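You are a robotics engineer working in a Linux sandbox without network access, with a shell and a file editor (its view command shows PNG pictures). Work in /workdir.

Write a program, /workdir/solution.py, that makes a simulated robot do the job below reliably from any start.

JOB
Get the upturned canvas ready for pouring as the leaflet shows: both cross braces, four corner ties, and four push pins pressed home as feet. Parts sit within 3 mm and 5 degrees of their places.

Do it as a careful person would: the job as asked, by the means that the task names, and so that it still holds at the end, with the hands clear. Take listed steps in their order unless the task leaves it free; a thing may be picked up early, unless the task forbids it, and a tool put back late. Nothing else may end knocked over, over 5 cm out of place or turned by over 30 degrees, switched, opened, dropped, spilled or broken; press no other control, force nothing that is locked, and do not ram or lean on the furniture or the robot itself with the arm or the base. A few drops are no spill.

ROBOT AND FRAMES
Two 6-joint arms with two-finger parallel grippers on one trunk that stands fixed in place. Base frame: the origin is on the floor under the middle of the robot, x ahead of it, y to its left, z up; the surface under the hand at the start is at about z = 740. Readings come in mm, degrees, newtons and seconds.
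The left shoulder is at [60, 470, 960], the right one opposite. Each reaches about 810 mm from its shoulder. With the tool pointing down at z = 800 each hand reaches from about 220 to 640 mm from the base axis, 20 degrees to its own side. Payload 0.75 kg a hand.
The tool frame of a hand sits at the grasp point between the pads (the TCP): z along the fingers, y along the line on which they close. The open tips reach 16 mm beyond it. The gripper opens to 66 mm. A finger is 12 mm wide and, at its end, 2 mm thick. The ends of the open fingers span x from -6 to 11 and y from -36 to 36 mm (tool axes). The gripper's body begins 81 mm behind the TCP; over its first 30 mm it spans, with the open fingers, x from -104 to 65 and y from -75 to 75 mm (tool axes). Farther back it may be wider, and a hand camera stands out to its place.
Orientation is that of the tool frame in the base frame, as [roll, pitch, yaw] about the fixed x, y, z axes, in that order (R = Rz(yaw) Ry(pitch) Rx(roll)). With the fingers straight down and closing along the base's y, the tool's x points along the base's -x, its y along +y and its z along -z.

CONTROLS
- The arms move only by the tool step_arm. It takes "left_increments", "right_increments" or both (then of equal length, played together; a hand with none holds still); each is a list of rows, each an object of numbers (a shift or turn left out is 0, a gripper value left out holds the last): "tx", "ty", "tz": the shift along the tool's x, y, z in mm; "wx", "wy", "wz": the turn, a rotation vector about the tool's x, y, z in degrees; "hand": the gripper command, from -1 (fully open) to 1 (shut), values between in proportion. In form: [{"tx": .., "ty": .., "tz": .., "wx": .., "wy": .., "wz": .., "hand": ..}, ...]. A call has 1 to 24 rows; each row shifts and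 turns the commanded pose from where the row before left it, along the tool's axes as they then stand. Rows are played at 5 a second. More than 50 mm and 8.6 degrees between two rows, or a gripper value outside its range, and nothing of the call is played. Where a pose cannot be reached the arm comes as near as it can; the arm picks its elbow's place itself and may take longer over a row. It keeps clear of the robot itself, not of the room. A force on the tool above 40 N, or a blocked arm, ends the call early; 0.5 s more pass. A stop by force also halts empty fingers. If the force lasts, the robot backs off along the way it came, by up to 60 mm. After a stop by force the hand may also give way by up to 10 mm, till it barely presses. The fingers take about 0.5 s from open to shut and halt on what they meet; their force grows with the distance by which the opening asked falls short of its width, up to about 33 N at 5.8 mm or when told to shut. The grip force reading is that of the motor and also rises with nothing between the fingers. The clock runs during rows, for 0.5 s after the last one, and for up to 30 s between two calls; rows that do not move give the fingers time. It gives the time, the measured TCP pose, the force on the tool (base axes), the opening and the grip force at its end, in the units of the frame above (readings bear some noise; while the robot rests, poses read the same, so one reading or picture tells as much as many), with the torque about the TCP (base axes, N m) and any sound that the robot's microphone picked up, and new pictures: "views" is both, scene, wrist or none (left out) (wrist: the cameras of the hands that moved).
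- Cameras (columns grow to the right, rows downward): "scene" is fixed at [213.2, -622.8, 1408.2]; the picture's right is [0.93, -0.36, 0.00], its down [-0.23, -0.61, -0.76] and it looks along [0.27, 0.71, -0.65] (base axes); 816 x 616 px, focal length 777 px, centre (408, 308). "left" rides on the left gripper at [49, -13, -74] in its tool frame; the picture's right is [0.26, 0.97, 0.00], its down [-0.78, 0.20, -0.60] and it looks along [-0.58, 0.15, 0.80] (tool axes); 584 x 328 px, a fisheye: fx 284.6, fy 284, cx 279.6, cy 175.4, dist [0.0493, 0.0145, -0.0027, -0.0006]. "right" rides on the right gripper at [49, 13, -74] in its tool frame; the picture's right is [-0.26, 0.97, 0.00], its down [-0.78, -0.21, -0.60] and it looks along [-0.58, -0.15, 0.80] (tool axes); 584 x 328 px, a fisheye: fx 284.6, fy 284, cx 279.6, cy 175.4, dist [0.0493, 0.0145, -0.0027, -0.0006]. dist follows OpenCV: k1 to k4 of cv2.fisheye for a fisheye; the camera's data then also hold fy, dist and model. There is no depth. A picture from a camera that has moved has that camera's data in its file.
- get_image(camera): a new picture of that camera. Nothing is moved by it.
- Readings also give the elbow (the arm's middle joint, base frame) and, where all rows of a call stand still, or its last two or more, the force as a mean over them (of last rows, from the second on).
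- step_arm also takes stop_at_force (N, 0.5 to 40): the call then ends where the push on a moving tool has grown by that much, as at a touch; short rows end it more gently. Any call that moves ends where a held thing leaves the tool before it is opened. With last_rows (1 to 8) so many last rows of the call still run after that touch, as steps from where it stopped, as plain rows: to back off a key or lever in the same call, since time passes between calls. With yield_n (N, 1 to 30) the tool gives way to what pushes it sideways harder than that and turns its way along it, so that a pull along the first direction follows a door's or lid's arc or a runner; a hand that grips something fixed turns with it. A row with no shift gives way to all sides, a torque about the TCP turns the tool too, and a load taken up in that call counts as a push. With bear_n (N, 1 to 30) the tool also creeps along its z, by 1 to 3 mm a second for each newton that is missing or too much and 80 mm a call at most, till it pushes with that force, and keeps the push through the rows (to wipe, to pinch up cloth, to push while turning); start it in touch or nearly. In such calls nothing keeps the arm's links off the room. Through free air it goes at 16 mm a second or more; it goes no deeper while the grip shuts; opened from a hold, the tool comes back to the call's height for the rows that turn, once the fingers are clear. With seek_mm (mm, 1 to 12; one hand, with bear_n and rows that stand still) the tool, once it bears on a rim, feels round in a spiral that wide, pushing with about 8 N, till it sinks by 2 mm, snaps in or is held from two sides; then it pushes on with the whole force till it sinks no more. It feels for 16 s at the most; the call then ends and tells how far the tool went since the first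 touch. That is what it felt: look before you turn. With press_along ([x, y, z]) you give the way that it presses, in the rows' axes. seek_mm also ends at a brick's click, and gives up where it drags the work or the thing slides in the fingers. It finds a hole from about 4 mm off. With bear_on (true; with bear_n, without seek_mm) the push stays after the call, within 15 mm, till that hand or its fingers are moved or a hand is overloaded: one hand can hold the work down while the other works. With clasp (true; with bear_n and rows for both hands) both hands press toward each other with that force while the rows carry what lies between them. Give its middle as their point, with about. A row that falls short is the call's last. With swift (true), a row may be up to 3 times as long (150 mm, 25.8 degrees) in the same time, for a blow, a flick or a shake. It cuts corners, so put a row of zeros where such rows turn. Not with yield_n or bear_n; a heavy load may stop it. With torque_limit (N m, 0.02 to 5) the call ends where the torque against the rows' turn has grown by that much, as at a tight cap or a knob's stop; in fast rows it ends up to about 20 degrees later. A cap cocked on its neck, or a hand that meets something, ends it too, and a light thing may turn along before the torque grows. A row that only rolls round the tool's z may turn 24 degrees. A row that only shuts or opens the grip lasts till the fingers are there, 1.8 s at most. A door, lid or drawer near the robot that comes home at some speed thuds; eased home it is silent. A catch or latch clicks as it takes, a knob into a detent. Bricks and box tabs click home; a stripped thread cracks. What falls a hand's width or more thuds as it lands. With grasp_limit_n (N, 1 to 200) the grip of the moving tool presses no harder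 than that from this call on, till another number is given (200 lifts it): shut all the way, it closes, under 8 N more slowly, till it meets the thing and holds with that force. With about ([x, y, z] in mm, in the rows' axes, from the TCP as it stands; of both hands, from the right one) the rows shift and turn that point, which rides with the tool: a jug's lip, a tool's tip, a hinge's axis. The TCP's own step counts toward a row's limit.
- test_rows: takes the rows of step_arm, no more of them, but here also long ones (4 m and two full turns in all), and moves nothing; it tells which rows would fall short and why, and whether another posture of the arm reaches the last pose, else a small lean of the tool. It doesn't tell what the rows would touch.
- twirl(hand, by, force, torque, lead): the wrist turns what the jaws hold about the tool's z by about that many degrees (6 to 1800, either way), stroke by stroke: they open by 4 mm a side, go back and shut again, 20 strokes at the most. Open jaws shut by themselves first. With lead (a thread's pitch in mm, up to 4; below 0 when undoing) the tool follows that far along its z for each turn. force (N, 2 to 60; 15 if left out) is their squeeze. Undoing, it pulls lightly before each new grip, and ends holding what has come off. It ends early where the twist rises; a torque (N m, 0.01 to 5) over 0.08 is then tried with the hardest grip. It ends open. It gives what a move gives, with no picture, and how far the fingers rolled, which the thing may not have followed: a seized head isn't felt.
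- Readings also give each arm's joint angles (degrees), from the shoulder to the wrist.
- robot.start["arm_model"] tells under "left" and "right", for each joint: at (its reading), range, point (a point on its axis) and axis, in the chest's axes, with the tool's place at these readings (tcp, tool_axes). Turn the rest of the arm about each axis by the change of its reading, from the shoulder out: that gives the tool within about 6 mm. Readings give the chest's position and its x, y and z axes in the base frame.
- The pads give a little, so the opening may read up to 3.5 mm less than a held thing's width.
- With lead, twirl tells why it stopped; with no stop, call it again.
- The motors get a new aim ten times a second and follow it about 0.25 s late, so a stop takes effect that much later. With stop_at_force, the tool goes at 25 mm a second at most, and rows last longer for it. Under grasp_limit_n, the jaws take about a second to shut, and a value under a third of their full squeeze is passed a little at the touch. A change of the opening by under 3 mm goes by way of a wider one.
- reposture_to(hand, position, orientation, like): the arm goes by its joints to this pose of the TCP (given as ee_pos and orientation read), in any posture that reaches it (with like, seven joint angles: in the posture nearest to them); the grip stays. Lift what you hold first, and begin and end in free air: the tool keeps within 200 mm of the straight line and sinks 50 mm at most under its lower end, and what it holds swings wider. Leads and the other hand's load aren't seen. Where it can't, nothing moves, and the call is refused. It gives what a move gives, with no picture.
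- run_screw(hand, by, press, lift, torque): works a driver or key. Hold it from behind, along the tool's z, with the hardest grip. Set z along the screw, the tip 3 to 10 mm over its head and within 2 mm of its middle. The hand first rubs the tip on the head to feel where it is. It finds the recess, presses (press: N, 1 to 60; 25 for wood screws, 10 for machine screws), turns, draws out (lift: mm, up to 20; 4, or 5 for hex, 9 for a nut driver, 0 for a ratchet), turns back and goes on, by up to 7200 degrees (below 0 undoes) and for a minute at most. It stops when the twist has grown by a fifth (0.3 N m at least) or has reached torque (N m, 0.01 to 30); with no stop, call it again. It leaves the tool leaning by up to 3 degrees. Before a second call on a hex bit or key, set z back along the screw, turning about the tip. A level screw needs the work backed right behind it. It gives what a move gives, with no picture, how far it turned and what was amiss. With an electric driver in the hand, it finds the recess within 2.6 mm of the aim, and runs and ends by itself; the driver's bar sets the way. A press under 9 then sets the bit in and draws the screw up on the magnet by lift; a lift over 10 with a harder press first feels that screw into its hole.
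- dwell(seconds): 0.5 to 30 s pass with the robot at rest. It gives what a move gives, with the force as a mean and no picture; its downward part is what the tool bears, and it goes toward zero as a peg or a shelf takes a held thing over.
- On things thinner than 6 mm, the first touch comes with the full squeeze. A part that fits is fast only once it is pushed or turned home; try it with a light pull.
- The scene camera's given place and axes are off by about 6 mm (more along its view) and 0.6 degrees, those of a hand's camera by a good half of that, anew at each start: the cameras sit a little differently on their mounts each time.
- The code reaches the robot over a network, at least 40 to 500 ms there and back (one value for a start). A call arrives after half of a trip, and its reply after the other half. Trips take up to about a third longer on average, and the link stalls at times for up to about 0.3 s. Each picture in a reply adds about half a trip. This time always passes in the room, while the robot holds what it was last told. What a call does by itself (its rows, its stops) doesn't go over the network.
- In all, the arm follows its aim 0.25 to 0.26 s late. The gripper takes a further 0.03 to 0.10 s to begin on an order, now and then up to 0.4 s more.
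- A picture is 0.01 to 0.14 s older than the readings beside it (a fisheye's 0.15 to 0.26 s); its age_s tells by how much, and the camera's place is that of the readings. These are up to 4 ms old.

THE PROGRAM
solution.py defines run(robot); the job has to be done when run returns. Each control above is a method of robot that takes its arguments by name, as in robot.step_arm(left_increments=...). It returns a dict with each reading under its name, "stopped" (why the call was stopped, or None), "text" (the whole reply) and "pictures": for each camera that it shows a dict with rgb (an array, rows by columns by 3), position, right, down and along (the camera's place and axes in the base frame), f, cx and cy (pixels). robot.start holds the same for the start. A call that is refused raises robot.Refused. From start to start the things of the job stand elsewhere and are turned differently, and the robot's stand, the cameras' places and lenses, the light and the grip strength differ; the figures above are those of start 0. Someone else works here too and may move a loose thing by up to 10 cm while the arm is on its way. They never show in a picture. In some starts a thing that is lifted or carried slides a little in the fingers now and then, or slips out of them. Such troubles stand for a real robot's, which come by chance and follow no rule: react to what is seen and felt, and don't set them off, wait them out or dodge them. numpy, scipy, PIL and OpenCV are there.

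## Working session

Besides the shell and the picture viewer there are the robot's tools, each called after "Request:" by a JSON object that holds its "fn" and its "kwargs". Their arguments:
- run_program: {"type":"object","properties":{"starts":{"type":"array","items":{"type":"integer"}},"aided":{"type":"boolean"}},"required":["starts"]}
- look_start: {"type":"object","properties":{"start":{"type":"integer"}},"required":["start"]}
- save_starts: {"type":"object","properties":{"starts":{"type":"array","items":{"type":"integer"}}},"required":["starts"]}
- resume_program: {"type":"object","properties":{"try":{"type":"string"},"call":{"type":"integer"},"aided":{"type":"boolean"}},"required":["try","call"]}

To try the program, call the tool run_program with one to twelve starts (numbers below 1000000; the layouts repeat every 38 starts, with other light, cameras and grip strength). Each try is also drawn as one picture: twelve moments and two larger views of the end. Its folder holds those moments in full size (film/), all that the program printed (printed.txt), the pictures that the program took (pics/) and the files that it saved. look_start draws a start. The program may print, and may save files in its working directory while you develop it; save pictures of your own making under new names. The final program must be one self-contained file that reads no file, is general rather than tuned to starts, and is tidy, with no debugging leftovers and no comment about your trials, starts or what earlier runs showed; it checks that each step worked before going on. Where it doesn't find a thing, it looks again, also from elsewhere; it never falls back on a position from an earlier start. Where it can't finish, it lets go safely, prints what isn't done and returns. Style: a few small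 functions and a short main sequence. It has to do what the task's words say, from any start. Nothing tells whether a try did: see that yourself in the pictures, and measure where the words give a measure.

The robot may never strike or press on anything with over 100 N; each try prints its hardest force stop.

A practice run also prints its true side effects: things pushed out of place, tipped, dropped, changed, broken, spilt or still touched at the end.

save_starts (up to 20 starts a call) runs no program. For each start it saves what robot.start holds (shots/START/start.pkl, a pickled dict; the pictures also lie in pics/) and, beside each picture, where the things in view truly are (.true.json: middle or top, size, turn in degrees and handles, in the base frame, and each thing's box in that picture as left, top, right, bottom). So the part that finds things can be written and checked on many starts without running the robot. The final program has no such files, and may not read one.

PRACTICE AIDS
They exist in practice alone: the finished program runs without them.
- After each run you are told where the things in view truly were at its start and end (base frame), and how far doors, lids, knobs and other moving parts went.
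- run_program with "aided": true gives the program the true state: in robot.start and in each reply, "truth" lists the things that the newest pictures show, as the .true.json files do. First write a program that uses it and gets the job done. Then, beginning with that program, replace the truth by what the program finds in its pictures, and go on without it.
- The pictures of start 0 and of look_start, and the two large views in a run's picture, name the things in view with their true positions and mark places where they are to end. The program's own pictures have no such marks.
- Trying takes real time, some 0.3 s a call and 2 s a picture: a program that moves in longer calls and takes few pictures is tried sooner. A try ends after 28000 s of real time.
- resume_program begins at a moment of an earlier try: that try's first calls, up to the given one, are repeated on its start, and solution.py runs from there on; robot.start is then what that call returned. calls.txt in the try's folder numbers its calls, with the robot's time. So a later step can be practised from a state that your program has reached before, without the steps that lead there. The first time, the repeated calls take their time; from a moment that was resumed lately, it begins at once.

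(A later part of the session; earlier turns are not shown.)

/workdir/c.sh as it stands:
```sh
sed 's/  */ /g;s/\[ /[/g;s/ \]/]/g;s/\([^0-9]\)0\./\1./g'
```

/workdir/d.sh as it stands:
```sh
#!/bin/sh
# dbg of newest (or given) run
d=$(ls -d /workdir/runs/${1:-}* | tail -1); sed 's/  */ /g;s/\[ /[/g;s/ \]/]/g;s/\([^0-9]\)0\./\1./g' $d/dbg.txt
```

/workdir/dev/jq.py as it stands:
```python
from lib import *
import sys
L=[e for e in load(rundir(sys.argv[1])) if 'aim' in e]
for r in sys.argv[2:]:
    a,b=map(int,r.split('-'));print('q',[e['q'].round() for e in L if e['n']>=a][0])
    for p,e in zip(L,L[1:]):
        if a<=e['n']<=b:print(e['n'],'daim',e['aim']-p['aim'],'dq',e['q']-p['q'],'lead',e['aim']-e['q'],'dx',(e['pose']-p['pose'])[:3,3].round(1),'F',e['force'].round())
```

Request:
{"fn": "run_program", "kwargs": {"starts": [0,1], "aided": true}}

```text
start 0: the program ran to its end; ended at 1194 s after 757 calls; force stops 0; side effects: none; picture: runs/022_start0/film.png
truly, at the start (base frame, mm): upturned canvas middle [412.0, -4.0, 759.0], turned -1.0 degrees; cross brace middle [435.0, 148.0, 751.0], turned -180.0 degrees; cross brace middle [435.0, 196.0, 751.0], turned -180.0 degrees; corner tie middle [317.0, -197.0, 750.0], turned -119.0 degrees; corner tie middle [534.0, -215.0, 750.0], turned -145.0 degrees; corner tie middle [461.0, -196.0, 750.0], turned -89.0 degrees; corner tie middle [551.0, -103.0, 750.0], turned 94.0 degrees; red push pin middle [659.0, 285.0, 749.0], turned -118.0 degrees; red push pin middle [574.0, 168.0, 753.0], turned -57.0 degrees; red push pin middle [272.0, 211.0, 749.0], turned 110.0 degrees; red push pin middle [605.0, 241.0, 749.0], turned 88.0 degrees; prep board middle [435.0, 2.0, 748.0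], turned -90.0 degrees; purple t-shirt middle [400.0, -397.0, 761.0], its own corners (two of the hem, then the upper outer ends) [[357.0, -405.0, 745.0], [342.0, -378.0, 742.0], [386.0, -442.0, 741.0], [342.0, -323.0, 741.0]], the middle of its top edge [438.0, -408.0, 746.0], 27% lying open; yellow t-shirt middle [411.0, 380.0, 763.0], its own corners (two of the hem, then the upper outer ends) [[321.0, 389.0, 742.0], [370.0, 311.0, 755.0], [437.0, 279.0, 751.0], [410.0, 487.0, 741.0]], the middle of its top edge [503.0, 316.0, 754.0], 24% lying open; leaflet middle [693.0, 2.0, 873.0], turned -90.0 degrees
truly, at the end (base frame, mm): upturned canvas middle [410.0, -7.0, 759.0], turned 0.0 degrees; cross brace middle [409.0, -7.0, 760.0], turned 90.0 degrees; cross brace middle [409.0, -8.0, 760.0], turned 0.0 degrees; corner tie middle [476.0, 59.0, 769.0], turned -44.0 degrees; corner tie middle [343.0, 59.0, 769.0], turned -135.0 degrees; corner tie middle [475.0, -73.0, 769.0], turned 45.0 degrees; corner tie middle [343.0, -73.0, 769.0], turned -45.0 degrees; red push pin middle [317.0, 84.0, 775.0], turned -147.0 degrees; red push pin middle [502.0, -99.0, 775.0], turned -163.0 degrees; red push pin middle [501.0, 85.0, 775.0], turned -13.0 degrees; red push pin middle [318.0, -99.0, 775.0], turned 93.0 degrees; purple t-shirt middle [400.0, -397.0, 761.0], its own corners (two of the hem, then the upper outer ends) [[357.0, -405.0, 745.0], [342.0, -378.0, 742.0], [386.0, -442.0, 741.0], [342.0, -323.0, 741.0]], the middle of its top edge [438.0, -408.0, 746.0], 27% lying open; yellow t-shirt middle [411.0, 380.0, 763.0], its own corners (two of the hem, then the upper outer ends) [[321.0, 389.0, 742.0], [369.0, 311.0, 755.0], [437.0, 280.0, 751.0], [410.0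, 487.0, 741.0]], the middle of its top edge [503.0, 316.0, 754.0], 24% lying open; teal paint jar middle [350.0, -600.0, 772.0], turned -100.0 degrees; gold paint jar middle [335.0, -685.0, 772.0], turned -83.0 degrees; pink paint jar middle [425.0, -665.0, 772.0], turned -87.0 degrees

start 1: the program ran to its end; ended at 1679 s after 1290 calls; force stops 0; side effects: none; picture: runs/022_start1/film.png
truly, at the start (base frame, mm): upturned canvas middle [485.0, -48.0, 759.0], turned -90.0 degrees; cross brace middle [485.0, 98.0, 751.0], turned -180.0 degrees; cross brace middle [485.0, 146.0, 751.0], turned -180.0 degrees; corner tie middle [407.0, -246.0, 750.0], turned -87.0 degrees; corner tie middle [450.0, -221.0, 750.0], turned 81.0 degrees; corner tie middle [511.0, -246.0, 750.0], turned -89.0 degrees; corner tie middle [346.0, -225.0, 749.0], turned -81.0 degrees; red push pin middle [347.0, 42.0, 752.0], turned -57.0 degrees; red push pin middle [323.0, 97.0, 749.0], turned 31.0 degrees; red push pin middle [374.0, 112.0, 755.0], turned -173.0 degrees; red push pin middle [362.0, 160.0, 755.0], turned -176.0 degrees; prep board middle [485.0, -48.0, 748.0], turned -90.0 degrees; yellow t-shirt middle [462.0, 330.0, 763.0], its own corners (two of the hem, then the upper outer ends) [[371.0, 339.0, 742.0], [420.0, 261.0, 755.0], [487.0, 229.0, 751.0], [460.0, 437.0, 741.0]], the middle of its top edge [553.0, 266.0, 754.0], 24% lying open; purple t-shirt middle [449.0, -447.0, 761.0], its own corners (two of the hem, then the upper outer ends) [[406.0, -455.0, 745.0], [392.0, -428.0, 742.0], [435.0, -492.0, 741.0], [392.0, -374.0, 741.0]], the middle of its top edge [488.0, -458.0, 746.0], 27% lying open
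truly, at the end (base frame, mm): upturned canvas middle [487.0, -46.0, 759.0], turned -90.0 degrees; cross brace middle [487.0, -46.0, 760.0], turned 90.0 degrees; cross brace middle [488.0, -46.0, 760.0], turned 180.0 degrees; corner tie middle [421.0, -111.0, 769.0], turned 135.0 degrees; corner tie middle [552.0, -112.0, 769.0], turned -135.0 degrees; corner tie middle [422.0, 21.0, 769.0], turned 45.0 degrees; corner tie middle [554.0, 20.0, 769.0], turned 135.0 degrees; red push pin middle [395.0, -137.0, 776.0], turned 122.0 degrees; red push pin middle [396.0, 47.0, 775.0], turned -161.0 degrees; red push pin middle [579.0, -138.0, 775.0], turned 61.0 degrees; red push pin middle [580.0, 46.0, 776.0], turned -103.0 degrees; purple t-shirt middle [449.0, -447.0, 761.0], its own corners (two of the hem, then the upper outer ends) [[406.0, -455.0, 745.0], [392.0, -428.0, 742.0], [435.0, -492.0, 741.0], [392.0, -374.0, 741.0]], the middle of its top edge [488.0, -458.0, 746.0], 27% lying open; yellow t-shirt middle [462.0, 330.0, 763.0], its own corners (two of the hem, then the upper outer ends) [[371.0, 339.0, 742.0], [420.0, 261.0, 755.0], [487.0, 229.0, 751.0], [460.0, 437.0, 741.0]], the middle of its top edge [553.0, 266.0, 754.0], 24% lying open; teal paint jar middle [400.0, -650.0, 772.0], turned -100.0 degrees; gold paint jar middle [385.0, -735.0, 772.0], turned -83.0 degrees; pink paint jar middle [475.0, -715.0, 772.0], turned -87.0 degrees
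```

```bash
cd /workdir; cp -r src old/src_022; for s in 0 1; do ./d.sh 022_start$s | grep 'TROUBLE\|CHECK\|PLAN\|!!\|held up' | cut -c1-130; done
```

```text
59 134s PLAN lower brace left True .15 [430.81 152.9 750.93] [410.96 .91 759.] .25 .0
92 197s CHECK lower brace 187 .92 [.75 -.12 -1.8 .3 -.1 -.] TRUE [. 1. 1.] t0
92 197s PLAN upper brace left True .66 [430.42 200.41 751.17] [411.34 .76 759.19] 8.54 7.96
133 250s CHECK upper brace 181 .93 [2.83 .16 -1.83 1.07 .23 .01] TRUE [. -. 1.] t0
133 250s PLAN upper brace right True .34 [413.81 .47 757.25] [410.98 .33 759.08] 1.16 .07
188 317s CHECK upper brace 208 .96 [1.45 -.32 -1.97 -1.96 -.09 -.18] TRUE [-1. . 1.] t0
188 317s PLAN tie right False 13.97 [317.91 -193.32 749.62] [272.92 131.62 744.5] 23.72 24.0
209 351s PLAN tie left True 2.46 [273.37 131.67 744.5] [476.11 63.43 768.33] 8.0 7.88
296 455s CHECK tie 137 .93 [-.1 -.09 .94 2.09 .27 -.26] TRUE [1. -1. .5] t0
296 455s PLAN tie right True 1.62 [462.26 -191.18 749.23] [475.12 -67.78 768.18] 8.02 7.98
337 510s CHECK tie 144 .9 [.4 -.17 .17 -2.16 .26 -.07] TRUE [. -1. .5] t0
337 510s PLAN tie right True 6.75 [535.83 -209.81 748.34] [343.26 63.89 768.47] 8.47 7.97
377 560s CHECK tie 159 .99 [-.85 .26 .6 -.51 .1 .06] TRUE [-. . .5] t0
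377 560s PLAN tie right True 8.95 [551.1 -97.11 749.37] [343. -67.78 768.46] 16.16 16.04
419 619s CHECK tie 160 1.0 [-.17 -.47 .49 -.62 .43 .01] TRUE [. 1. .5] t0
419 619s PLAN pin left False 6.14 [265.23 212.15 748.22] [395.47 182.69 754.5] .22 .0
424 640s PLAN pin left False 7.29 [265.59 211.3 746.87] [395.47 182.69 754.5] .54 .0
446 676s PLAN pin left True .0 [394.63 182.21 754.5] [500.74 89.82 778.03] 50.0 40.05
482 724s !! ['heard: snap']
489 732s CHECK pin 60 1.0 [-.14 .12 -.01 -.3 -.1 -.] TRUE [. -. -.] t0
489 732s PLAN pin left False 11.43 [574.76 174.17 751.35] [322.3 -2.44 772.47] 15.15 29.97
494 749s PLAN pin left False 11.43 [575.46 173.06 749.7] [322.3 -2.44 772.47] 15.84 29.97
526 807s PLAN pin right True 1.85 [323.04 -3.42 772.47] [500.82 -93.41 778.5] 50.03 40.01
561 858s !! ['heard: snap']
568 866s CHECK pin 60 1.0 [.45 -.29 .58 1.01 1.43 .] TRUE [-1. . .] t2
568 866s PLAN pin left False 7.69 [657.93 289.09 749.24] [325.48 182.08 754.5] 28.43 30.0
573 886s PLAN pin left False 10.03 [659.28 288.74 746.21] [325.48 182.08 754.5] 28.84 30.0
597 930s PLAN pin left True .0 [325.45 180.74 754.5] [316.18 89.52 778.15] 50.0 39.99
627 975s !! ['heard: snap']
634 983s CHECK pin 62 1.0 [.13 -.04 .75 .48 .83 -.] TRUE [. . .] t0
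634 983s PLAN pin left False 10.74 [605.65 247.71 748.51] [325.48 182.08 754.5] 29.16 30.0
638 997s PLAN pin left False 12.93 [606.27 247.44 746.23] [325.48 182.08 754.5] 29.44 30.0
653 1029s !! ['stopped in row 1 (left hand): the held thing left the tool; the commanded pose is now the measured one']
653 1029s TROUBLE in move stopped in row 1 (left hand): the held thing left the tool; the commanded pose is now the measured one
653 1029s TROUBLE stopped in row 1 (left hand): the held thing left the tool; the commanded pose is now the measured one
678 1079s PLAN pin left True .1 [340.35 186.8 755.51] [318.14 -95.59 778.5] 51.04 40.0
682 1096s PLAN pin left True .48 [341.11 186.44 753.25] [318.14 -95.59 778.5] 50.94 40.0
749 1180s !! ['heard: snap']
756 1189s CHECK pin 59 .98 [.49 -.18 1.27 .62 1.26 -.] TRUE [-. . .] t1
59 121s PLAN lower brace left True 2.91 [487.18 99.07 749.94] [487.75 -47.26 759.] 31.2 32.0
86 173s TROUBLE in move the canvas is no longer where it was seen
98 190s TROUBLE the canvas is no longer where it was seen
123 233s PLAN lower brace left True 8.98 [485.6 97.82 751.69] [488.02 -46.87 759.] 40.31 40.0
125 252s TROUBLE in move the lower brace is no longer where it was seen
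125 252s TROUBLE the lower brace is no longer where it was seen
150 298s PLAN lower brace left True 8.0 [534.91 88.87 752.22] [486.64 -47.59 759.] 23.14 24.0
225 389s CHECK lower brace 177 .89 [1.38 -.06 -1.71 1.29 -.24 -.06] TRUE [-1. 1. 1.] t0
225 389s PLAN upper brace left True 9.02 [486.05 146.27 753.04] [487.64 -46.48 759.46] 30.89 32.07
272 438s CHECK upper brace 172 .9 [4.63 -.11 -1.47 2.39 .43 .03] TRUE [. -. 1.] t0
272 438s PLAN upper brace right True .73 [491.38 -47.63 757.13] [486.75 -47.56 758.61] 7.84 7.89
310 478s held up [-.53 .06 2.81 -.83 .32 -.37] [-2.4 -3.6 6.3]
313 485s held up [.75 1.53 2.33 -.55 -.09 -.23] [-2.2 -3.2 7.7]
316 492s held up [2.07 2.15 1.29 -.16 -.2 -.17] [-4.7 -5.3 12.6]
322 500s CHECK upper brace 186 .97 [1.61 -.06 2.68 -.18 2.99 -.23] TRUE [1. -. 1.] t0
322 500s PLAN upper brace right True .81 [489.7 -46.16 761.54] [488.1 -46.11 758.86] 5.05 8.04
357 530s held up [.95 .95 1.95 -.2 -.16 -.12] [-7.9 -10.8 13.5]
360 537s held up [2.81 2.21 1.68 .19 -.47 -.16] [-4.7 -6.6 14.4]
363 544s held up [4.88 3.06 1.3 .27 -.88 -.25] [-4.1 -4.7 16.3]
369 553s CHECK upper brace 185 .97 [2.23 -.03 2.61 -.27 3.08 -.27] TRUE [-. 1. 1.] t0
369 553s PLAN upper brace right True .98 [491.76 -44.46 761.68] [489.54 -44.42 759.07] 4.93 8.0
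498 662s held up [.51 . 3.41 -.07 .07 -.05] [-5.1 -4.7 7.7]
507 677s CHECK upper brace 174 .94 [.31 .01 -1.62 -.81 -.13 -.15] TRUE [. . 1.] t180
507 677s PLAN tie right False 14.18 [348.96 -224.31 747.83] [330.9 -96.75 744.5] 12.16 8.0
533 712s PLAN tie left True 4.51 [331.29 -95.81 744.5] [555.99 21.93 768.61] 24.0 23.97
622 798s held up [2.81 .18 4.35 .15 -.33 .15] [-5.7 5.5 10.4]
625 805s held up [5.47 -.45 4.11 .31 -.74 -.07] [-2. 2.5 10.7]
628 812s held up [8.04 -.88 3.24 .29 -1.14 -.18] [-3.8 3.7 11.8]
631 819s held up [9.6 -1.31 2.65 .2 -1.44 .07] [-5.3 4.6 13.4]
640 835s CHECK tie 86 .59 [-2.29 -.63 8.05 7.04 .51 .89] TRUE [8.9 -8.8 8.5] t0
640 835s PLAN tie left True 3.6 [555.51 21.15 776.58] [557.56 19.96 768.52] 24.48 23.97
642 837s PLAN tie left True 3.86 [566.19 11.01 775.97] [557.56 19.96 768.52] 31.92 31.97
707 896s held up [3.32 .18 .57 .36 -.54 -.1] [-4.4 4.6 4.2]
713 905s CHECK tie 127 .88 [.43 -.07 .12 2.08 .19 .51] TRUE [.9 -.8 .5] t0
713 905s PLAN tie right True 2.25 [454.15 -219.32 749.04] [557.73 -114.15 768.7] 15.71 15.93
747 948s CHECK tie 135 .92 [-.07 -.31 .31 -1.66 -.07 -.21] TRUE [.2 .1 .5] t0
747 948s PLAN tie right True 2.93 [515.29 -244.33 749.3] [427.11 20.19 768.68] 24.16 23.91
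790 995s CHECK tie 151 .94 [.58 .08 .41 -3.51 .9 -.32] TRUE [-.2 -.1 .5] t0
790 995s PLAN tie right True 5.05 [411.23 -244.71 749.02] [424.63 -112.36 768.12] 23.99 23.99
823 1035s CHECK tie 154 .96 [.32 .14 .23 -.86 .15 .12] TRUE [-.9 -.2 .5] t0
823 1035s PLAN pin left True 7.59 [335.18 102.58 763.39] [586.53 43.16 778.77] 49.33 49.99
830 1064s TROUBLE a pin is no longer where it was seen
855 1108s PLAN pin left True 1.34 [376.92 103.05 758.84] [585.96 43.05 778.5] 10.14 35.0
859 1129s PLAN pin left True 4.15 [364.38 155.83 754.56] [585.96 43.05 778.5] 39.55 50.0
865 1146s PLAN pin left True 4.41 [364.54 156.11 753.5] [585.96 43.05 778.5] 40.24 50.0
956 1242s !! ['heard: snap']
963 1249s CHECK pin 66 .97 [-.24 .4 1.39 -.94 -.88 -.01] TRUE [1. -1. 1.] t1
963 1249s PLAN pin right True 8.52 [376.63 108.64 754.48] [579.89 -138.26 778.55] 43.55 50.0
1003 1310s !! ['heard: snap']
1010 1318s CHECK pin 64 1.0 [.29 .07 .38 -.22 .8 .] TRUE [. . .] t0
1010 1318s PLAN pin left True 8.19 [352.12 44.17 751.87] [396.65 45.55 778.29] 25.5 50.02
1015 1342s PLAN pin left False 8.02 [322.92 100.74 749.04] [381.48 130.08 754.5] 2.65 .0
1019 1364s PLAN pin left False 8.35 [323.29 100.62 747.54] [381.48 130.08 754.5] 1.99 .0
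1043 1405s PLAN pin left True 1.32 [381.44 129.6 754.5] [396.65 45.55 778.29] 50.0 40.02
1156 1518s !! ['heard: snap']
1163 1526s CHECK pin 59 .98 [-.01 .01 -.01 .13 .42 -.] TRUE [. 1. .] t0
1163 1526s PLAN pin right False 15.18 [351.11 44.15 750.44] [489.83 -253.99 754.5] 42.52 30.0
1185 1571s PLAN pin right True .1 [489.65 -254.08 754.5] [397.26 -136.73 779.05] 50.0 39.99
1286 1672s !! ['heard: snap']
1289 1676s CHECK pin 54 1.0 [-.05 .18 .25 -1.49 .91 -.] TRUE [. 1. 1.] t1
```

View /workdir/runs/022_start0/film.png

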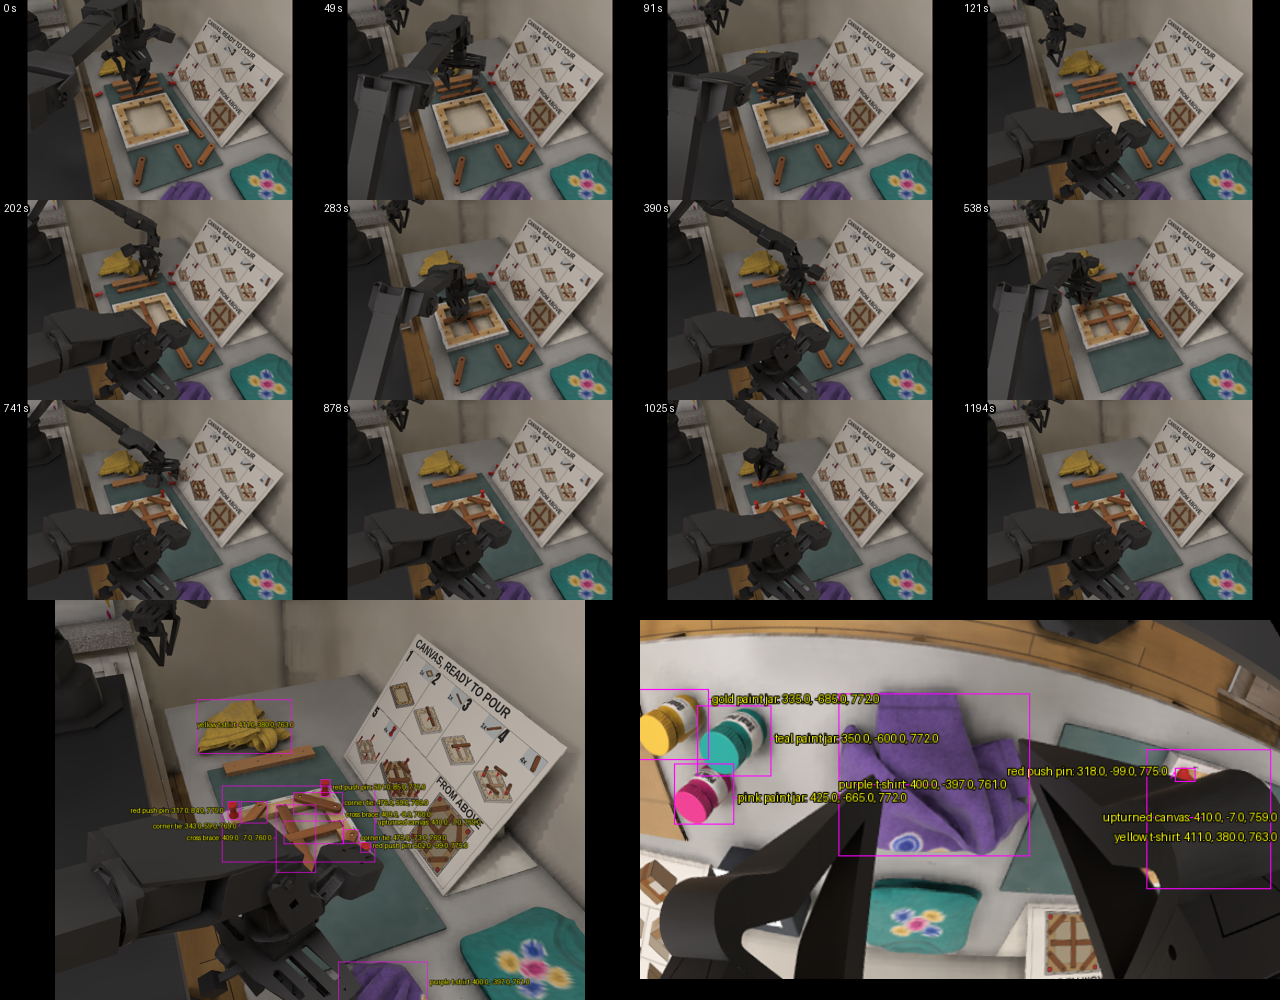

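```bash
cd /workdir; ./d.sh 022_start1 | awk '($1>=59 && $1<=125)||($1>=370 && $1<=500)||($1>=1043 && $1<=1157)' | grep -v 'cross\|calshot\| red \| pin \[\|board\|leaflet' | cut -c1-110; cd dev; python3 ov.py 022_start1 86,125,272,322,225,640 3 60,0,520,328 1.15
```

```text
59 121s bar upper brace .99 .75 [485.09 145.95 752.59] [-.01 .] 0
59 121s lap [.01 . .01 .01]
59 121s bar upper brace .99 .94 [487.18 99.07 749.94] [-.01 .01] 0
59 121s lap [.33 .6 .47 .37]
59 121s bar tie .9 .93 [514.67 -244.86 749.68] [. -.04] 93
59 121s bar tie .86 .91 [453.86 -220.66 749.34] [. -.05] 81
59 121s bar tie .85 .95 [349.88 -223.63 749.2] [-.04 -.28] 99
59 121s bar tie .84 .83 [410.75 -245.26 749.81] [. -.05] 93
59 121s PLAN lower brace left True 2.91 [487.18 99.07 749.94] [487.75 -47.26 759.] 31.2 32.0
61 145s sight lower brace 183 .99 [.08 .17 -1.26 .13 -.95 -.36]
64 148s sight lower brace 195 .98 [.53 -.06 -.79 -.71 .14 -.08]
69 153s at [.67 .76 -.25 .1] [-1.2 1.2 4.3]
72 156s held 19.1 113 .93 [.74 .93 .87 -.65 .55 .96]
74 162s held 19.1 85 .7 [.1 .06 -.47 -.08 .06 -.03]
74 162s canvas 268 .95 [.33 .38 .14 .01 .02 .02]
74 162s lined [2.62 3.78 -17.78 .62] [-.14 -.27]
86 173s held 19.1 81 .68 [-.07 -.21 -.03 -.05 -. -.21]
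86 173s canvas 72 .28 [1.11 -.89 -.91 -.02 -.09 .37]
86 173s TROUBLE in move the canvas is no longer where it was seen
88 178s held 19.1 112 .95 [-.58 -.44 -3.89 .39 4.27 -.56]
98 190s TROUBLE the canvas is no longer where it was seen
123 233s bar upper brace .98 .88 [486.04 146.13 750.31] [-.01 -.04] 0
123 233s lap [. .01 .01 .23]
123 233s bar upper brace .96 .62 [485.6 97.82 751.69] [-.01 -.15] 0
123 233s lap [.62 .72 .39 .22]
123 233s bar tie .95 .94 [453.88 -219.86 751.02] [-. -.02] 81
123 233s bar tie .89 .97 [514.73 -244.3 751.2] [-.01 .05] 90
123 233s bar tie .88 1.0 [349.43 -224.74 749.03] [-.05 -.27] 96
123 233s bar tie .88 .91 [410.98 -245.2 750.91] [. .03] 93
123 233s PLAN lower brace left True 8.98 [485.6 97.82 751.69] [488.02 -46.87 759.] 40.31 40.0
125 252s sight lower brace 57 .35 [.09 10.88 -6.32 3.19 5.85 .02]
125 252s TROUBLE in move the lower brace is no longer where it was seen
125 252s TROUBLE the lower brace is no longer where it was seen
371 554s sight upper brace 184 .98 [-.96 .08 -.04 .22 .27 .03]
374 557s sight upper brace 183 .95 [.78 -.43 -.35 -.37 -.36 -.01]
377 560s at [1.03 .43 .75 -.12] [-2.9 -3.6 1.6]
380 563s held 19.1 99 .88 [.3 -.19 .57 .4 .23 .33]
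382 565s held 19.1 98 .88 [-.3 .02 .11 .08 .01 -.02]
382 565s canvas 193 .97 [-.03 -.07 .02 -.01 -.01 -.01]
382 565s lined [.45 -2.04 -18.49 -.09] [-.21 .08]
399 579s held 19.1 95 .87 [-.31 -.14 -.01 -.07 -.05 -.1]
399 579s canvas 192 .95 [.05 -.05 -.01 .01 . -.03]
399 579s lined [.66 1.18 3.01 .34] [.36 -.19]
416 594s held 19.1 94 .86 [-.09 . .22 -.22 .13 -.11]
416 594s canvas 190 .95 [-.01 -.21 .04 -. .02 .01]
416 594s lined [.66 .08 2.32 .25] [.47 -.4]
429 605s held 19.1 94 .86 [-.06 -.03 .12 -.2 .17 -.14]
429 605s canvas 174 .95 [-1.02 .23 -.58 .04 .2 -.07]
429 605s lined [-.72 .21 2.37 .19] [-.17 -.14]
441 616s held 19.1 92 .85 [-.07 -.08 -.15 -.17 -.1 .01]
441 616s canvas 188 .95 [1.11 -.4 .55 -.04 -.15 .05]
441 616s lined [1.14 -.65 1.75 -.1] [.46 -.21]
456 628s held 19.1 96 .87 [.2 .01 .18 .2 .2 -.1]
456 628s canvas 191 .95 [-.1 .62 .07 -.02 -.06 .03]
456 628s lined [-.06 1.33 1.62 .12] [.74 -.08]
460 630s held 19.1 93 .86 [-.34 -.06 -.12 -.15 -.17 .03]
460 630s canvas 187 .96 [-.13 -.27 -.19 .01 .04 -.04]
462 632s held 19.1 100 .93 [.14 .01 -.22 .04 -.1 .04]
462 632s canvas 186 .97 [.16 .17 .07 -.03 -.08 .]
462 632s lined [-.01 -. -20.82 -.09] [.02 .06]
480 647s held 19.1 94 .87 [-.2 -.08 .08 .17 .06 -.1]
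480 647s canvas 183 .93 [-.04 -.14 .02 . .01 .01]
480 647s lined [.02 .92 2.4 .29] [.44 -.3]
490 656s held 19.1 95 .88 [-.07 .1 .26 -.11 .09 -.]
490 656s canvas 179 .95 [.23 .07 .05 .02 .01 .03]
490 656s lined [-.09 -.23 -.52 .01] [-.22 .04]
494 659s down [-.09 -.21 6.74 -.07 .17 -.15] [-3.9 -4.8 3.9]
498 662s held up [.51 . 3.41 -.07 .07 -.05] [-5.1 -4.7 7.7]
1043 1405s PLAN pin left True 1.32 [381.44 129.6 754.5] [396.65 45.55 778.29] 50.0 40.02
1045 1410s sight pin 74 .99 [-.81 .76 1.67 .63 -.43 .01]
1048 1412s sight pin 71 .99 [-.36 .16 .77 -.09 -.37 .]
1052 1416s at [.32 -.02 .01 -.05] [-1.3 3.5 1.9]
1055 1419s held 13.0 53 .88 [.9 -.15 -2.21 -.33 1.15 -.]
1058 1426s held 13.0 51 .82 [-.19 .2 -.66 .08 -.17 -.]
1058 1426s canvas 182 .91 [.7 1.05 -.16 .02 -.01 .14]
1058 1426s lined [47.28 25.89 -39.54 .03] [.21 .14]
1067 1434s held 13.0 47 .78 [-.08 .14 -.07 .43 .21 .]
1067 1434s canvas 146 .89 [-.07 -1.59 .94 -.11 .02 -.24]
1067 1434s lined [.59 -.94 2.97 -.02] [-.06 .12]
1075 1442s held 13.0 49 .82 [-.09 .2 -.14 .34 .09 .]
1075 1442s canvas 155 .92 [-.06 1.58 -1.32 .03 .02 .2]
1075 1442s lined [-.63 1.18 -.95 .16] [.02 .05]
1079 1444s held 13.0 51 .82 [.04 -.02 .07 -.38 -.19 -.]
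1079 1444s canvas 146 .93 [.53 -.25 .46 -.02 .01 -.01]
1079 1444s lined [.15 .13 3. .01] [-.24 -.19]
1093 1456s held 13.0 50 .83 [-.1 .31 -.17 .94 .15 .]
1093 1456s canvas 148 .93 [-.24 -.43 -.05 -.01 -.01 -.17]
1093 1456s lined [.13 .09 4.49 .03] [.43 .06]
1102 1465s held 13.0 49 .82 [-.1 .22 -.11 .51 .17 .]
1102 1465s canvas 153 .94 [-.41 1. .07 -.01 -. -.21]
1102 1465s lined [.07 1.57 .33 -.3] [.43 .05]
1110 1471s held 13.0 50 .83 [-.1 .21 -.06 .47 .33 -.]
1110 1471s canvas 150 .95 [.12 .06 .02 -.01 . .01]
1113 1479s held 13.2 50 .83 [.14 -.07 .4 .34 .01 .]
1113 1479s canvas 111 .96 [-.82 -.47 .42 .17 -.02 -.2]
1113 1479s lined [-63.62 -61.49 -41.76 .43] [.97 -.07]
1122 1488s held 13.2 50 .83 [-.08 .14 . .47 .4 -.]
1122 1488s canvas 31 .97 [-.56 .37 -.04 -. -. -.24]
1122 1488s lined [-.11 1.29 .11 -.02] [.44 .46]
1126 1490s held 13.2 50 .83 [-.05 .1 .04 .32 .22 .]
1126 1490s canvas 34 .97 [1.46 -.38 -.2 -. -.01 .14]
1126 1490s lined [1.59 -.93 2.29 .16] [-.1 .25]
1140 1503s held 13.2 51 .85 [-.03 .11 .01 .31 .25 -.]
1140 1503s canvas 28 .9 [-.45 .43 -.06 -. -. .]
1140 1503s lined [-.03 .04 2.77 .23] [-.12 -.43]
1146 1509s held 13.2 50 .83 [-.08 .15 -.02 .49 .35 .]
1146 1509s canvas 30 .94 [-.19 -.04 . . . .08]
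1146 1509s lined [.23 -.41 .4 .03] [-.01 -.2]
1149 1511s press [.23 -.38 -8.53 -.] [. -.33] [-3.9 4.4 3.3]
1150 1512s press [.07 -.2 -7.25 .17] [.19 -.31] [-3.2 3.5 5.3]
1151 1513s press [-.1 -.1 -6.75 .55] [.47 -.07] [-1.8 3.4 7.7]
1152 1514s press [.05 .06 -6.57 .46] [.54 -.14] [-1.8 3.2 10.1]
1153 1515s press [-.15 .08 -5.05 .2] [.48 .06] [-2.6 3.1 10.9]
1154 1516s press [-.44 .44 -4.07 .07] [.56 -.14] [-5.1 5.6 15.5]
1155 1517s press [-.54 .54 -3.77 .07] [.56 -.14] [-3.1 3.5 16.6]
1156 1518s !! ['heard: snap']
1156 1518s press [-.52 .45 -.05 -.06] [.31 .04] [-.6 .2 13.6]
1157 1520s press [-.52 .45 .15 -.06] [.31 .04] [-1.1 .2 16.6]
```

View /workdir/tmp/a.jpg

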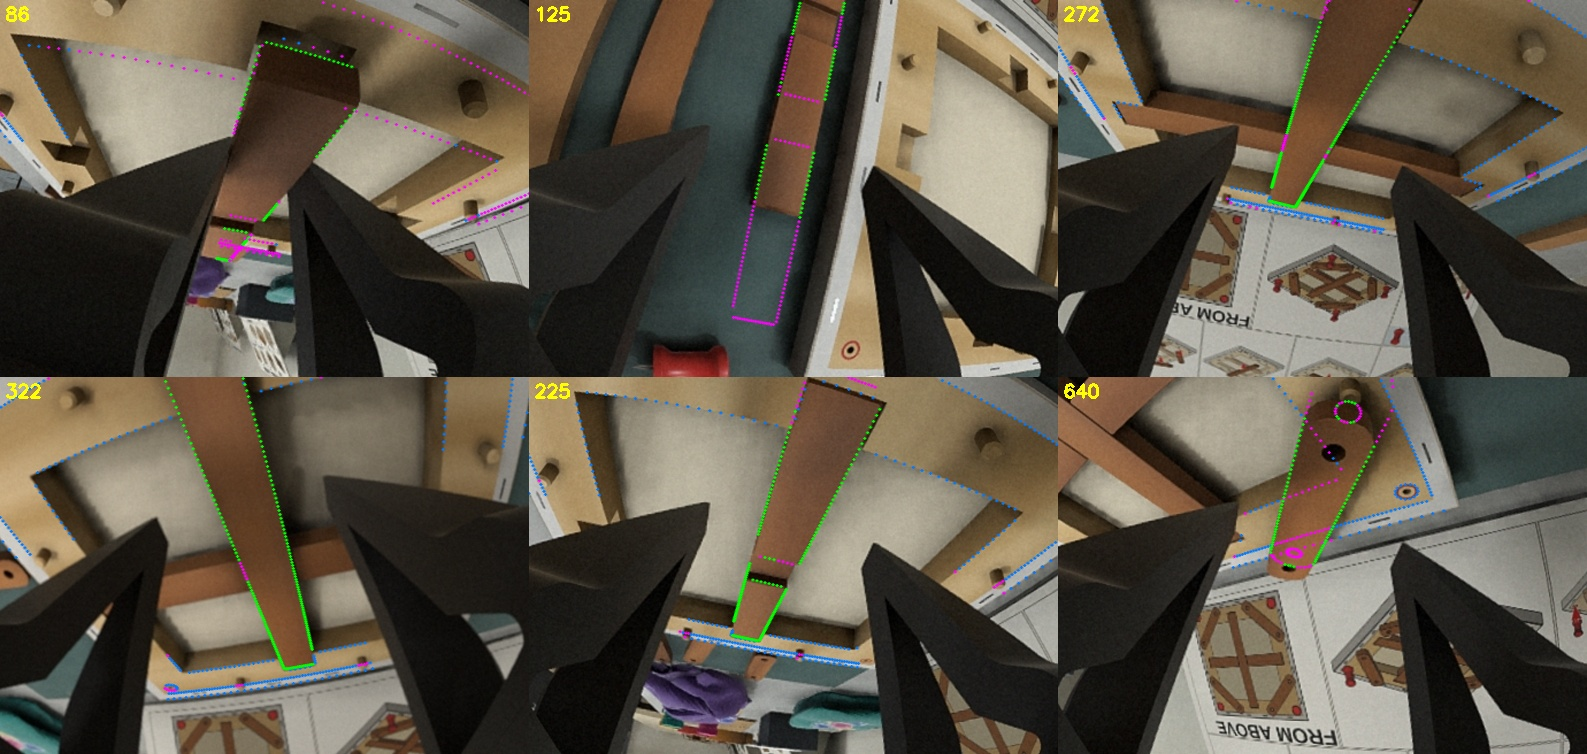

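```bash
cd /workdir/dev; python3 jq.py 022_start1 383-399 1059-1066 1076-1078 613-631 | ../c.sh | sed 's/daim//;s/lead/L/'
```

```text
q [51. 51. 59. -7. 65. 55.]
383  [-.21 1.67 .15 -.01 -.43 -.15] dq [. .08 .36 -.14 -.28 .01] L [-.14 .8 .14 .03 -.12 .11] dx [-.4 -1.1 -2.5] F [-1. -1. 1.]
384  [-.23 .28 .19 -.01 -.37 .25] dq [-.12 .28 .04 .02 -.53 .01] L [-.25 .8 .29 . .05 .34] dx [1.3 . -2.8] F [1. 2. 1.]
385  [. .3 . -.06 -.05 .09] dq [-. .26 .12 -.05 -.17 -.04] L [-.25 .83 .17 -. .17 .47] dx [-.4 -.7 -3.2] F [-. -2. 1.]
386  [. .31 . -.04 -.22 .16] dq [.01 .59 -.11 -.11 .34 .21] L [-.26 .55 .28 .06 -.39 .42] dx [-1.2 -2. -5.3] F [-3. -4. .]
387  [. .34 . -. -.72 .07] dq [-.02 .13 .09 -.04 -1.42 .23] L [-.24 .75 .2 .1 .3 .26] dx [2.6 3.1 -1.4] F [1. . 1.]
388  [. .27 . .05 .15 -.1] dq [-.01 .29 .04 -.09 .47 .07] L [-.23 .73 .15 .25 -.03 .09] dx [-1.4 -2.4 -3.2] F [-1. -2. .]
389  [. . . .13 -.17 -.16] dq [-.01 .18 -.1 .03 .06 -.01] L [-.22 .55 .26 .35 -.26 -.06] dx [-.1 -.2 -1.3] F [-3. -4. 1.]
390  [. . . .14 -.22 -.17] dq [-.01 .03 .14 .08 -.46 .07] L [-.21 .52 .11 .41 -.02 -.3] dx [.3 .7 -.9] F [-2. -1. .]
391  [. . . .1 -.07 -.21] dq [. . . . . .] L [-.21 .52 .11 .51 -.09 -.52] dx [. . .] F [-2. -1. 1.]
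392  [. . . .1 -.07 -.21] dq [-.01 .07 -.15 .52 .1 -.55] L [-.2 .45 .26 .08 -.26 -.18] dx [-1.1 1.1 -.2] F [-3. -2. 1.]
393  [. . . -.25 -.03 .15] dq [.02 -.01 .03 -.18 -.15 .] L [-.22 .45 .23 .01 -.14 -.04] dx [.5 .1 -.] F [-2. -2. 1.]
394  [. . . -.17 .05 .18] dq [-. .04 -.06 . .02 -.] L [-.22 .41 .3 -.16 -.11 .14] dx [.1 .1 -.1] F [-2. -2. -.]
395  [. . . -.17 .08 .17] dq [-.01 .01 -.03 . .01 -.01] L [-.22 .4 .33 -.33 -.05 .33] dx [.1 . -.] F [-2. -1. 2.]
396  [. . . -.15 .09 .17] dq [. -.03 .06 -.69 .17 .42] L [-.22 .42 .27 .21 -.13 .07] dx [1.2 -1.9 .2] F [-4. -4. 1.]
397  [. . . .32 -.07 -.12] dq [-. .08 -.09 .09 .08 .06] L [-.22 .34 .36 .45 -.28 -.1] dx [-.2 .1 -.4] F [-3. -5. 1.]
398  [. . . .27 -.08 -.16] dq [-.03 -.08 .15 .38 -.05 .] L [-.19 .43 .2 .34 -.32 -.27] dx [-1. .2 -.1] F [-4. -4. 1.]
q [-66. 50. 68. 39. 71. 69.]
1059  [5.98 .95 3.32 2.03 -6.52 .71] dq [5.87 .95 2.62 1.73 -6.49 1.51] L [-.13 .8 .35 .15 .09 -.4] dx [48.5 23.8 -22.4] F [. -1. 1.]
1060  [-.23 .41 .18 .23 -.12 -.24] dq [-.01 .41 .18 .23 -.15 -.36] L [-.35 .8 .35 .15 .12 -.28] dx [-.2 1.2 -4.2] F [1. -. 2.]
1061  [. .3 . -.09 -.06 .17] dq [-.06 .21 .24 .14 -.16 -.12] L [-.29 .9 .11 -.07 .22 .01] dx [-.7 .8 -2.8] F [1. -. 1.]
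1062  [. .31 . .03 -.22 -.13] dq [-.04 .36 -.03 .07 -.23 -.25] L [-.25 .86 .14 -.11 .24 .14] dx [-.3 -.2 -3.2] F [1. -1. 1.]
1063  [. .33 . .11 -.2 -.17] dq [.01 .64 .1 .02 .05 .03] L [-.26 .55 .03 -.03 -.02 -.06] dx [-.9 2.4 -6.2] F [. 3. 2.]
1064  [. .06 . .15 -.48 -.41] dq [-.02 .06 -.06 .23 -.27 -.18] L [-.24 .55 .09 -.1 -.23 -.29] dx [.7 -1.1 -.1] F [. 3. 1.]
1065  [. .05 . .02 -.24 -.28] dq [-.09 .27 .01 -.01 -.06 -.4] L [-.15 .33 .08 -.08 -.42 -.17] dx [-1. .1 -2.6] F [-2. 5. 1.]
1066  [. . . .23 -.23 -.23] dq [.01 -.01 .07 .22 -.51 -.1] L [-.16 .34 .01 -.07 -.14 -.31] dx [.9 -1.3 -.2] F [-1. 2. 1.]
q [-66. 52. 68. 40. 71. 68.]
1076  [. .1 . -.06 .14 -.01] dq [.05 .41 -.13 -.04 .55 .04] L [.18 .68 .12 -.13 -.27 -.01] dx [-.3 2.6 -2.8] F [-3. 7. 1.]
1077  [. . . -.13 -.33 .01] dq [.01 .02 -.05 -.1 -.02 .06] L [.16 .66 .17 -.15 -.57 -.06] dx [-.1 -.2 -.2] F [-2. 6. 1.]
1078  [. . . -.08 -.29 .01] dq [-. .03 -.04 -.03 -.47 -.06] L [.17 .64 .21 -.21 -.4 .01] dx [.3 -1.7 -.5] F [-2. 2. 4.]
q [-42. 55. 56. 2. 43. 3.]
613  [. .19 . -.08 -.13 -.03] dq [-.05 .21 -.1 .11 -.01 -.21] L [-.27 1.18 .09 -.42 -.11 -.18] dx [-.3 -.2 -1.7] F [-3. 5. 4.]
614  [. .1 . -.02 -.06 .01] dq [-. .03 -.07 -. .04 .] L [-.27 1.24 .16 -.45 -.2 -.17] dx [.1 -.1 .] F [-4. 3. 5.]
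615  [. .1 . -.03 -.03 .01] dq [-. .05 -.07 -. .01 -.] L [-.27 1.28 .22 -.47 -.25 -.16] dx [.1 -.1 -.2] F [-4. 5. 5.]
616  [. .07 . -.03 .01 .01] dq [.05 .03 -.04 -.2 -.08 .01] L [-.32 1.32 .27 -.29 -.17 -.15] dx [.3 -.2 -.] F [-4. 4. 5.]
617  [. .06 . -.03 .07 .08] dq [.02 .02 -.01 -.1 -.01 -.] L [-.34 1.36 .28 -.23 -.09 -.07] dx [-. -. -.2] F [-4. 4. 4.]
618  [. .04 . -.03 .09 .11] dq [.02 -.04 .1 -.01 -.06 .03] L [-.36 1.44 .18 -.25 .06 .01] dx [-. .3 -.1] F [-4. 4. 6.]
619  [. .2 . .01 -.19 -.02] dq [-. -. .07 -.01 -.27 -.01] L [-.36 1.65 .11 -.22 .14 .] dx [.3 -.4 -.] F [-1. 1. 5.]
620  [. .2 . .01 -.19 -.02] dq [.01 .15 -.15 -.01 -.1 .01] L [-.37 1.7 .26 -.2 .05 -.02] dx [.5 -.4 -.6] F [-3. 2. 8.]
621  [. .2 . .01 -.19 -.02] dq [. .03 .03 -.01 -.27 .] L [-.37 1.87 .23 -.17 .12 -.04] dx [.4 -.4 -.2] F [-2. 2. 7.]
622  [. .2 . .01 -.19 -.02] dq [-.01 .06 .02 . -.19 -.02] L [-.35 2.01 .2 -.16 .12 -.04] dx [.1 -.3 -.6] F [-6. 6. 10.]
623  [. . . . . .] dq [-.11 .35 -.6 .22 -.07 .09] L [-.25 1.65 .8 -.39 .19 -.12] dx [1.2 -2. .] F [-1. . 9.]
624  [. .2 . .01 -.19 -.02] dq [.04 .03 -.05 -.18 .02 .17] L [-.29 1.83 .85 -.2 -.03 -.31] dx [.1 -. -.1] F [-2. 2. 9.]
625  [. .2 . .01 -.19 -.02] dq [-.02 .02 .05 .07 -.17 -.17] L [-.27 2.01 .8 -.26 -.05 -.16] dx [.1 -.2 -.3] F [-2. 2. 11.]
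626  [. . . . . .] dq [-.02 .36 -.58 -.17 -.18 .09] L [-.25 1.65 1.37 -.09 .12 -.25] dx [1.3 -2.1 -.1] F [-3. 3. 8.]
627  [. .2 . .01 -.2 -.02] dq [. .04 . . -.04 -.] L [-.25 1.81 1.37 -.08 -.03 -.26] dx [-. -. -.4] F [-4. 2. 11.]
628  [. .2 . .01 -.2 -.02] dq [. .07 -.03 .08 -.05 .03] L [-.25 1.95 1.4 -.15 -.18 -.31] dx [.2 .1 -.5] F [-4. 4. 12.]
629  [. . . . . .] dq [-.05 .2 -.21 .15 -.29 -.35] L [-.2 1.75 1.6 -.3 .11 .04] dx [.8 -1.1 -.5] F [-4. 4. 12.]
630  [. .2 . .01 -.2 -.02] dq [.02 .06 -.08 -.1 .03 -.] L [-.21 1.89 1.69 -.19 -.12 .03] dx [.1 -.1 -.2] F [-5. 5. 11.]
631  [. .2 . .01 -.2 -.02] dq [-.03 -. .01 .02 -. -.04] L [-.19 2.1 1.68 -.19 -.31 .05] dx [-.2 -.2 .] F [-5. 5. 13.]
```

```bash
cd /workdir; for s in 0 1; do ./d.sh 022_start$s | awk '/PLAN pin/{exit} {print}' | grep -B1 'down\|PLAN' | grep 'PLAN\|down\|lined' | sed 's/True.*\] / /' | cut -c1-90; done; cd dev; python3 ov.py 022_start1 609,-609,700,-700 2 130,0,480,280 1.9
```

```text
59 134s PLAN lower brace left  .25 .0
79 181s lined [.42 -.9 -.8 .03] [-.03 .44]
82 184s down [-.37 -.33 6.48 .53 -.07 -.1] [-.5 2.1 1.]
86 188s down [.04 -.38 -.5 .6 -.07 -.26] [-.6 .2 1.3]
92 197s PLAN upper brace left  8.54 7.96
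117 232s lined [-.3 .57 -.13 .29] [-.17 .59]
120 235s down [-1.36 .37 7.59 .45 -.16 -.27] [-1.8 1.9 2.5]
127 242s down [.9 -.66 -2.56 .43 -.63 -.16] [-2. .8 7.1]
133 250s PLAN upper brace right  1.16 .07
174 300s lined [-.16 .16 1.09 .02] [.39 .21]
178 305s down [.37 .53 7.51 -.29 -.23 -.02] [-1.3 -3.2 1.5]
182 309s down [-.02 -.28 -1.29 -.48 -.11 -.04] [-2.4 -3.9 2.1]
188 317s PLAN tie right False 13.97 [317.91 -193.32 749.62] [272.92 131.62 744.5] 23.72 24
209 351s PLAN tie left  8.0 7.88
282 438s lined [-.16 -.58 .09 -.21] [-.2 -.17]
287 443s down [.56 .37 3.77 .01 .3 -.22] [-2.1 2.1 1.1]
290 446s down [1.15 .71 .01 .01 .09 -.18] [-.7 -.2 2.6]
296 455s PLAN tie right  8.02 7.98
324 494s lined [-.5 .2 1.6 -.15] [.77 .54]
327 498s down [.07 .06 5.59 -.83 .15 .05] [-.4 .3 1.]
331 501s down [.43 .23 .08 -.85 .06 .04] [-.9 -1.5 2.3]
337 510s PLAN tie right  8.47 7.97
364 544s lined [.1 -.38 .34 .18] [.59 .36]
367 548s down [-.84 -.15 4.53 -.89 .69 .17] [-2.4 -4.7 1.2]
371 552s down [-.59 .12 -.19 -.88 .78 .17] [-.7 -3.2 2.4]
377 560s PLAN tie right  16.16 16.04
406 604s lined [.56 -.48 1.56 .15] [.33 1.16]
410 608s down [-.22 -.12 2.94 -.52 1.56 -.06] [. -1.4 .8]
413 611s down [-.12 -.11 -.07 -.52 1.56 .04] [-.7 -2.7 4.4]
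59 121s PLAN lower brace left  31.2 32.0
123 233s PLAN lower brace left  40.31 40.0
150 298s PLAN lower brace left  23.14 24.0
211 374s lined [-.57 .05 1.62 -.16] [-.35 .56]
215 378s down [.62 -.86 6.54 .44 .14 -.31] [-1.7 2.2 .]
219 381s down [-.6 -.78 -1.1 .45 .33 -.13] [-5.1 4.6 2.5]
225 389s PLAN upper brace left  30.89 32.07
258 424s lined [.09 .43 1.19 -.08] [.02 .21]
263 428s down [.91 .25 6.03 .31 -.22 -.1] [-1.7 5.9 1.5]
266 430s down [1.19 .3 -.58 .32 -.12 -.11] [-2.2 4.5 .9]
272 438s PLAN upper brace right  7.84 7.89
303 472s lined [-.26 .18 .72 -.14] [.74 -.11]
304 473s down [-1.68 -1.9 7.39 -1.32 .63 -.03] [-3.7 -4.6 1.9]
316 492s down [2.07 2.15 1.29 -.16 -.2 -.17] [-4.7 -5.3 12.6]
322 500s PLAN upper brace right  5.05 8.04
346 521s lined [-.59 .09 .18 .11] [.1 .47]
349 524s down [-.85 -1.08 7.01 -.48 .05 -.17] [-3.9 -4.9 2.3]
363 544s down [4.88 3.06 1.3 .27 -.88 -.25] [-4.1 -4.7 16.3]
369 553s PLAN upper brace right  4.93 8.0
490 656s lined [-.09 -.23 -.52 .01] [-.22 .04]
494 659s down [-.09 -.21 6.74 -.07 .17 -.15] [-3.9 -4.8 3.9]
501 669s down [3.3 .28 -1.54 .11 -.54 -.32] [.9 .7 3.7]
507 677s PLAN tie right False 14.18 [348.96 -224.31 747.83] [330.9 -96.75 744.5] 12.16 8.0
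533 712s PLAN tie left  24.0 23.97
610 788s lined [-.64 .65 1.55 .42] [-.48 .39]
618 795s down [.68 .41 5.56 .18 .27 .17] [-4.1 3.5 5.6]
634 826s down [11.93 -1.81 1.93 .33 -2.24 -.28] [-2.4 1.3 15.1]
640 835s PLAN tie left  24.48 23.97
642 837s PLAN tie left  31.92 31.97
699 890s lined [-.04 -.18 .83 .07] [-.28 .04]
702 892s down [-1.03 -.17 2.72 .15 .47 -.03] [-5.3 4.9 1.]
707 896s down [3.32 .18 .57 .36 -.54 -.1] [-4.4 4.6 4.2]
713 905s PLAN tie right  15.71 15.93
735 934s lined [.45 .47 -.36 .13] [.64 .48]
738 937s down [-.25 -.49 4.75 -.9 .01 -.16] [-.6 .2 1.]
741 939s down [-.06 -.51 .03 -.89 .11 -.15] [.1 -.1 .4]
747 948s PLAN tie right  24.16 23.91
779 983s lined [.11 .34 1.94 -.18] [-.01 -.57]
781 985s down [.68 .5 5.54 -.41 -.51 .18] [-1.5 -2.8 1.5]
784 987s down [.63 .37 -.29 -.42 -.61 .18] [-3.4 -3.8 2.9]
790 995s PLAN tie right  23.99 23.99
811 1022s lined [-.3 .59 .04 .51] [.18 -1.28]
814 1025s down [.43 -.77 5.06 -1.04 .86 -.21] [-.9 -.6 .5]
817 1027s down [.88 -.08 -.06 -.95 .76 -.35] [.1 -.8 2.4]
```

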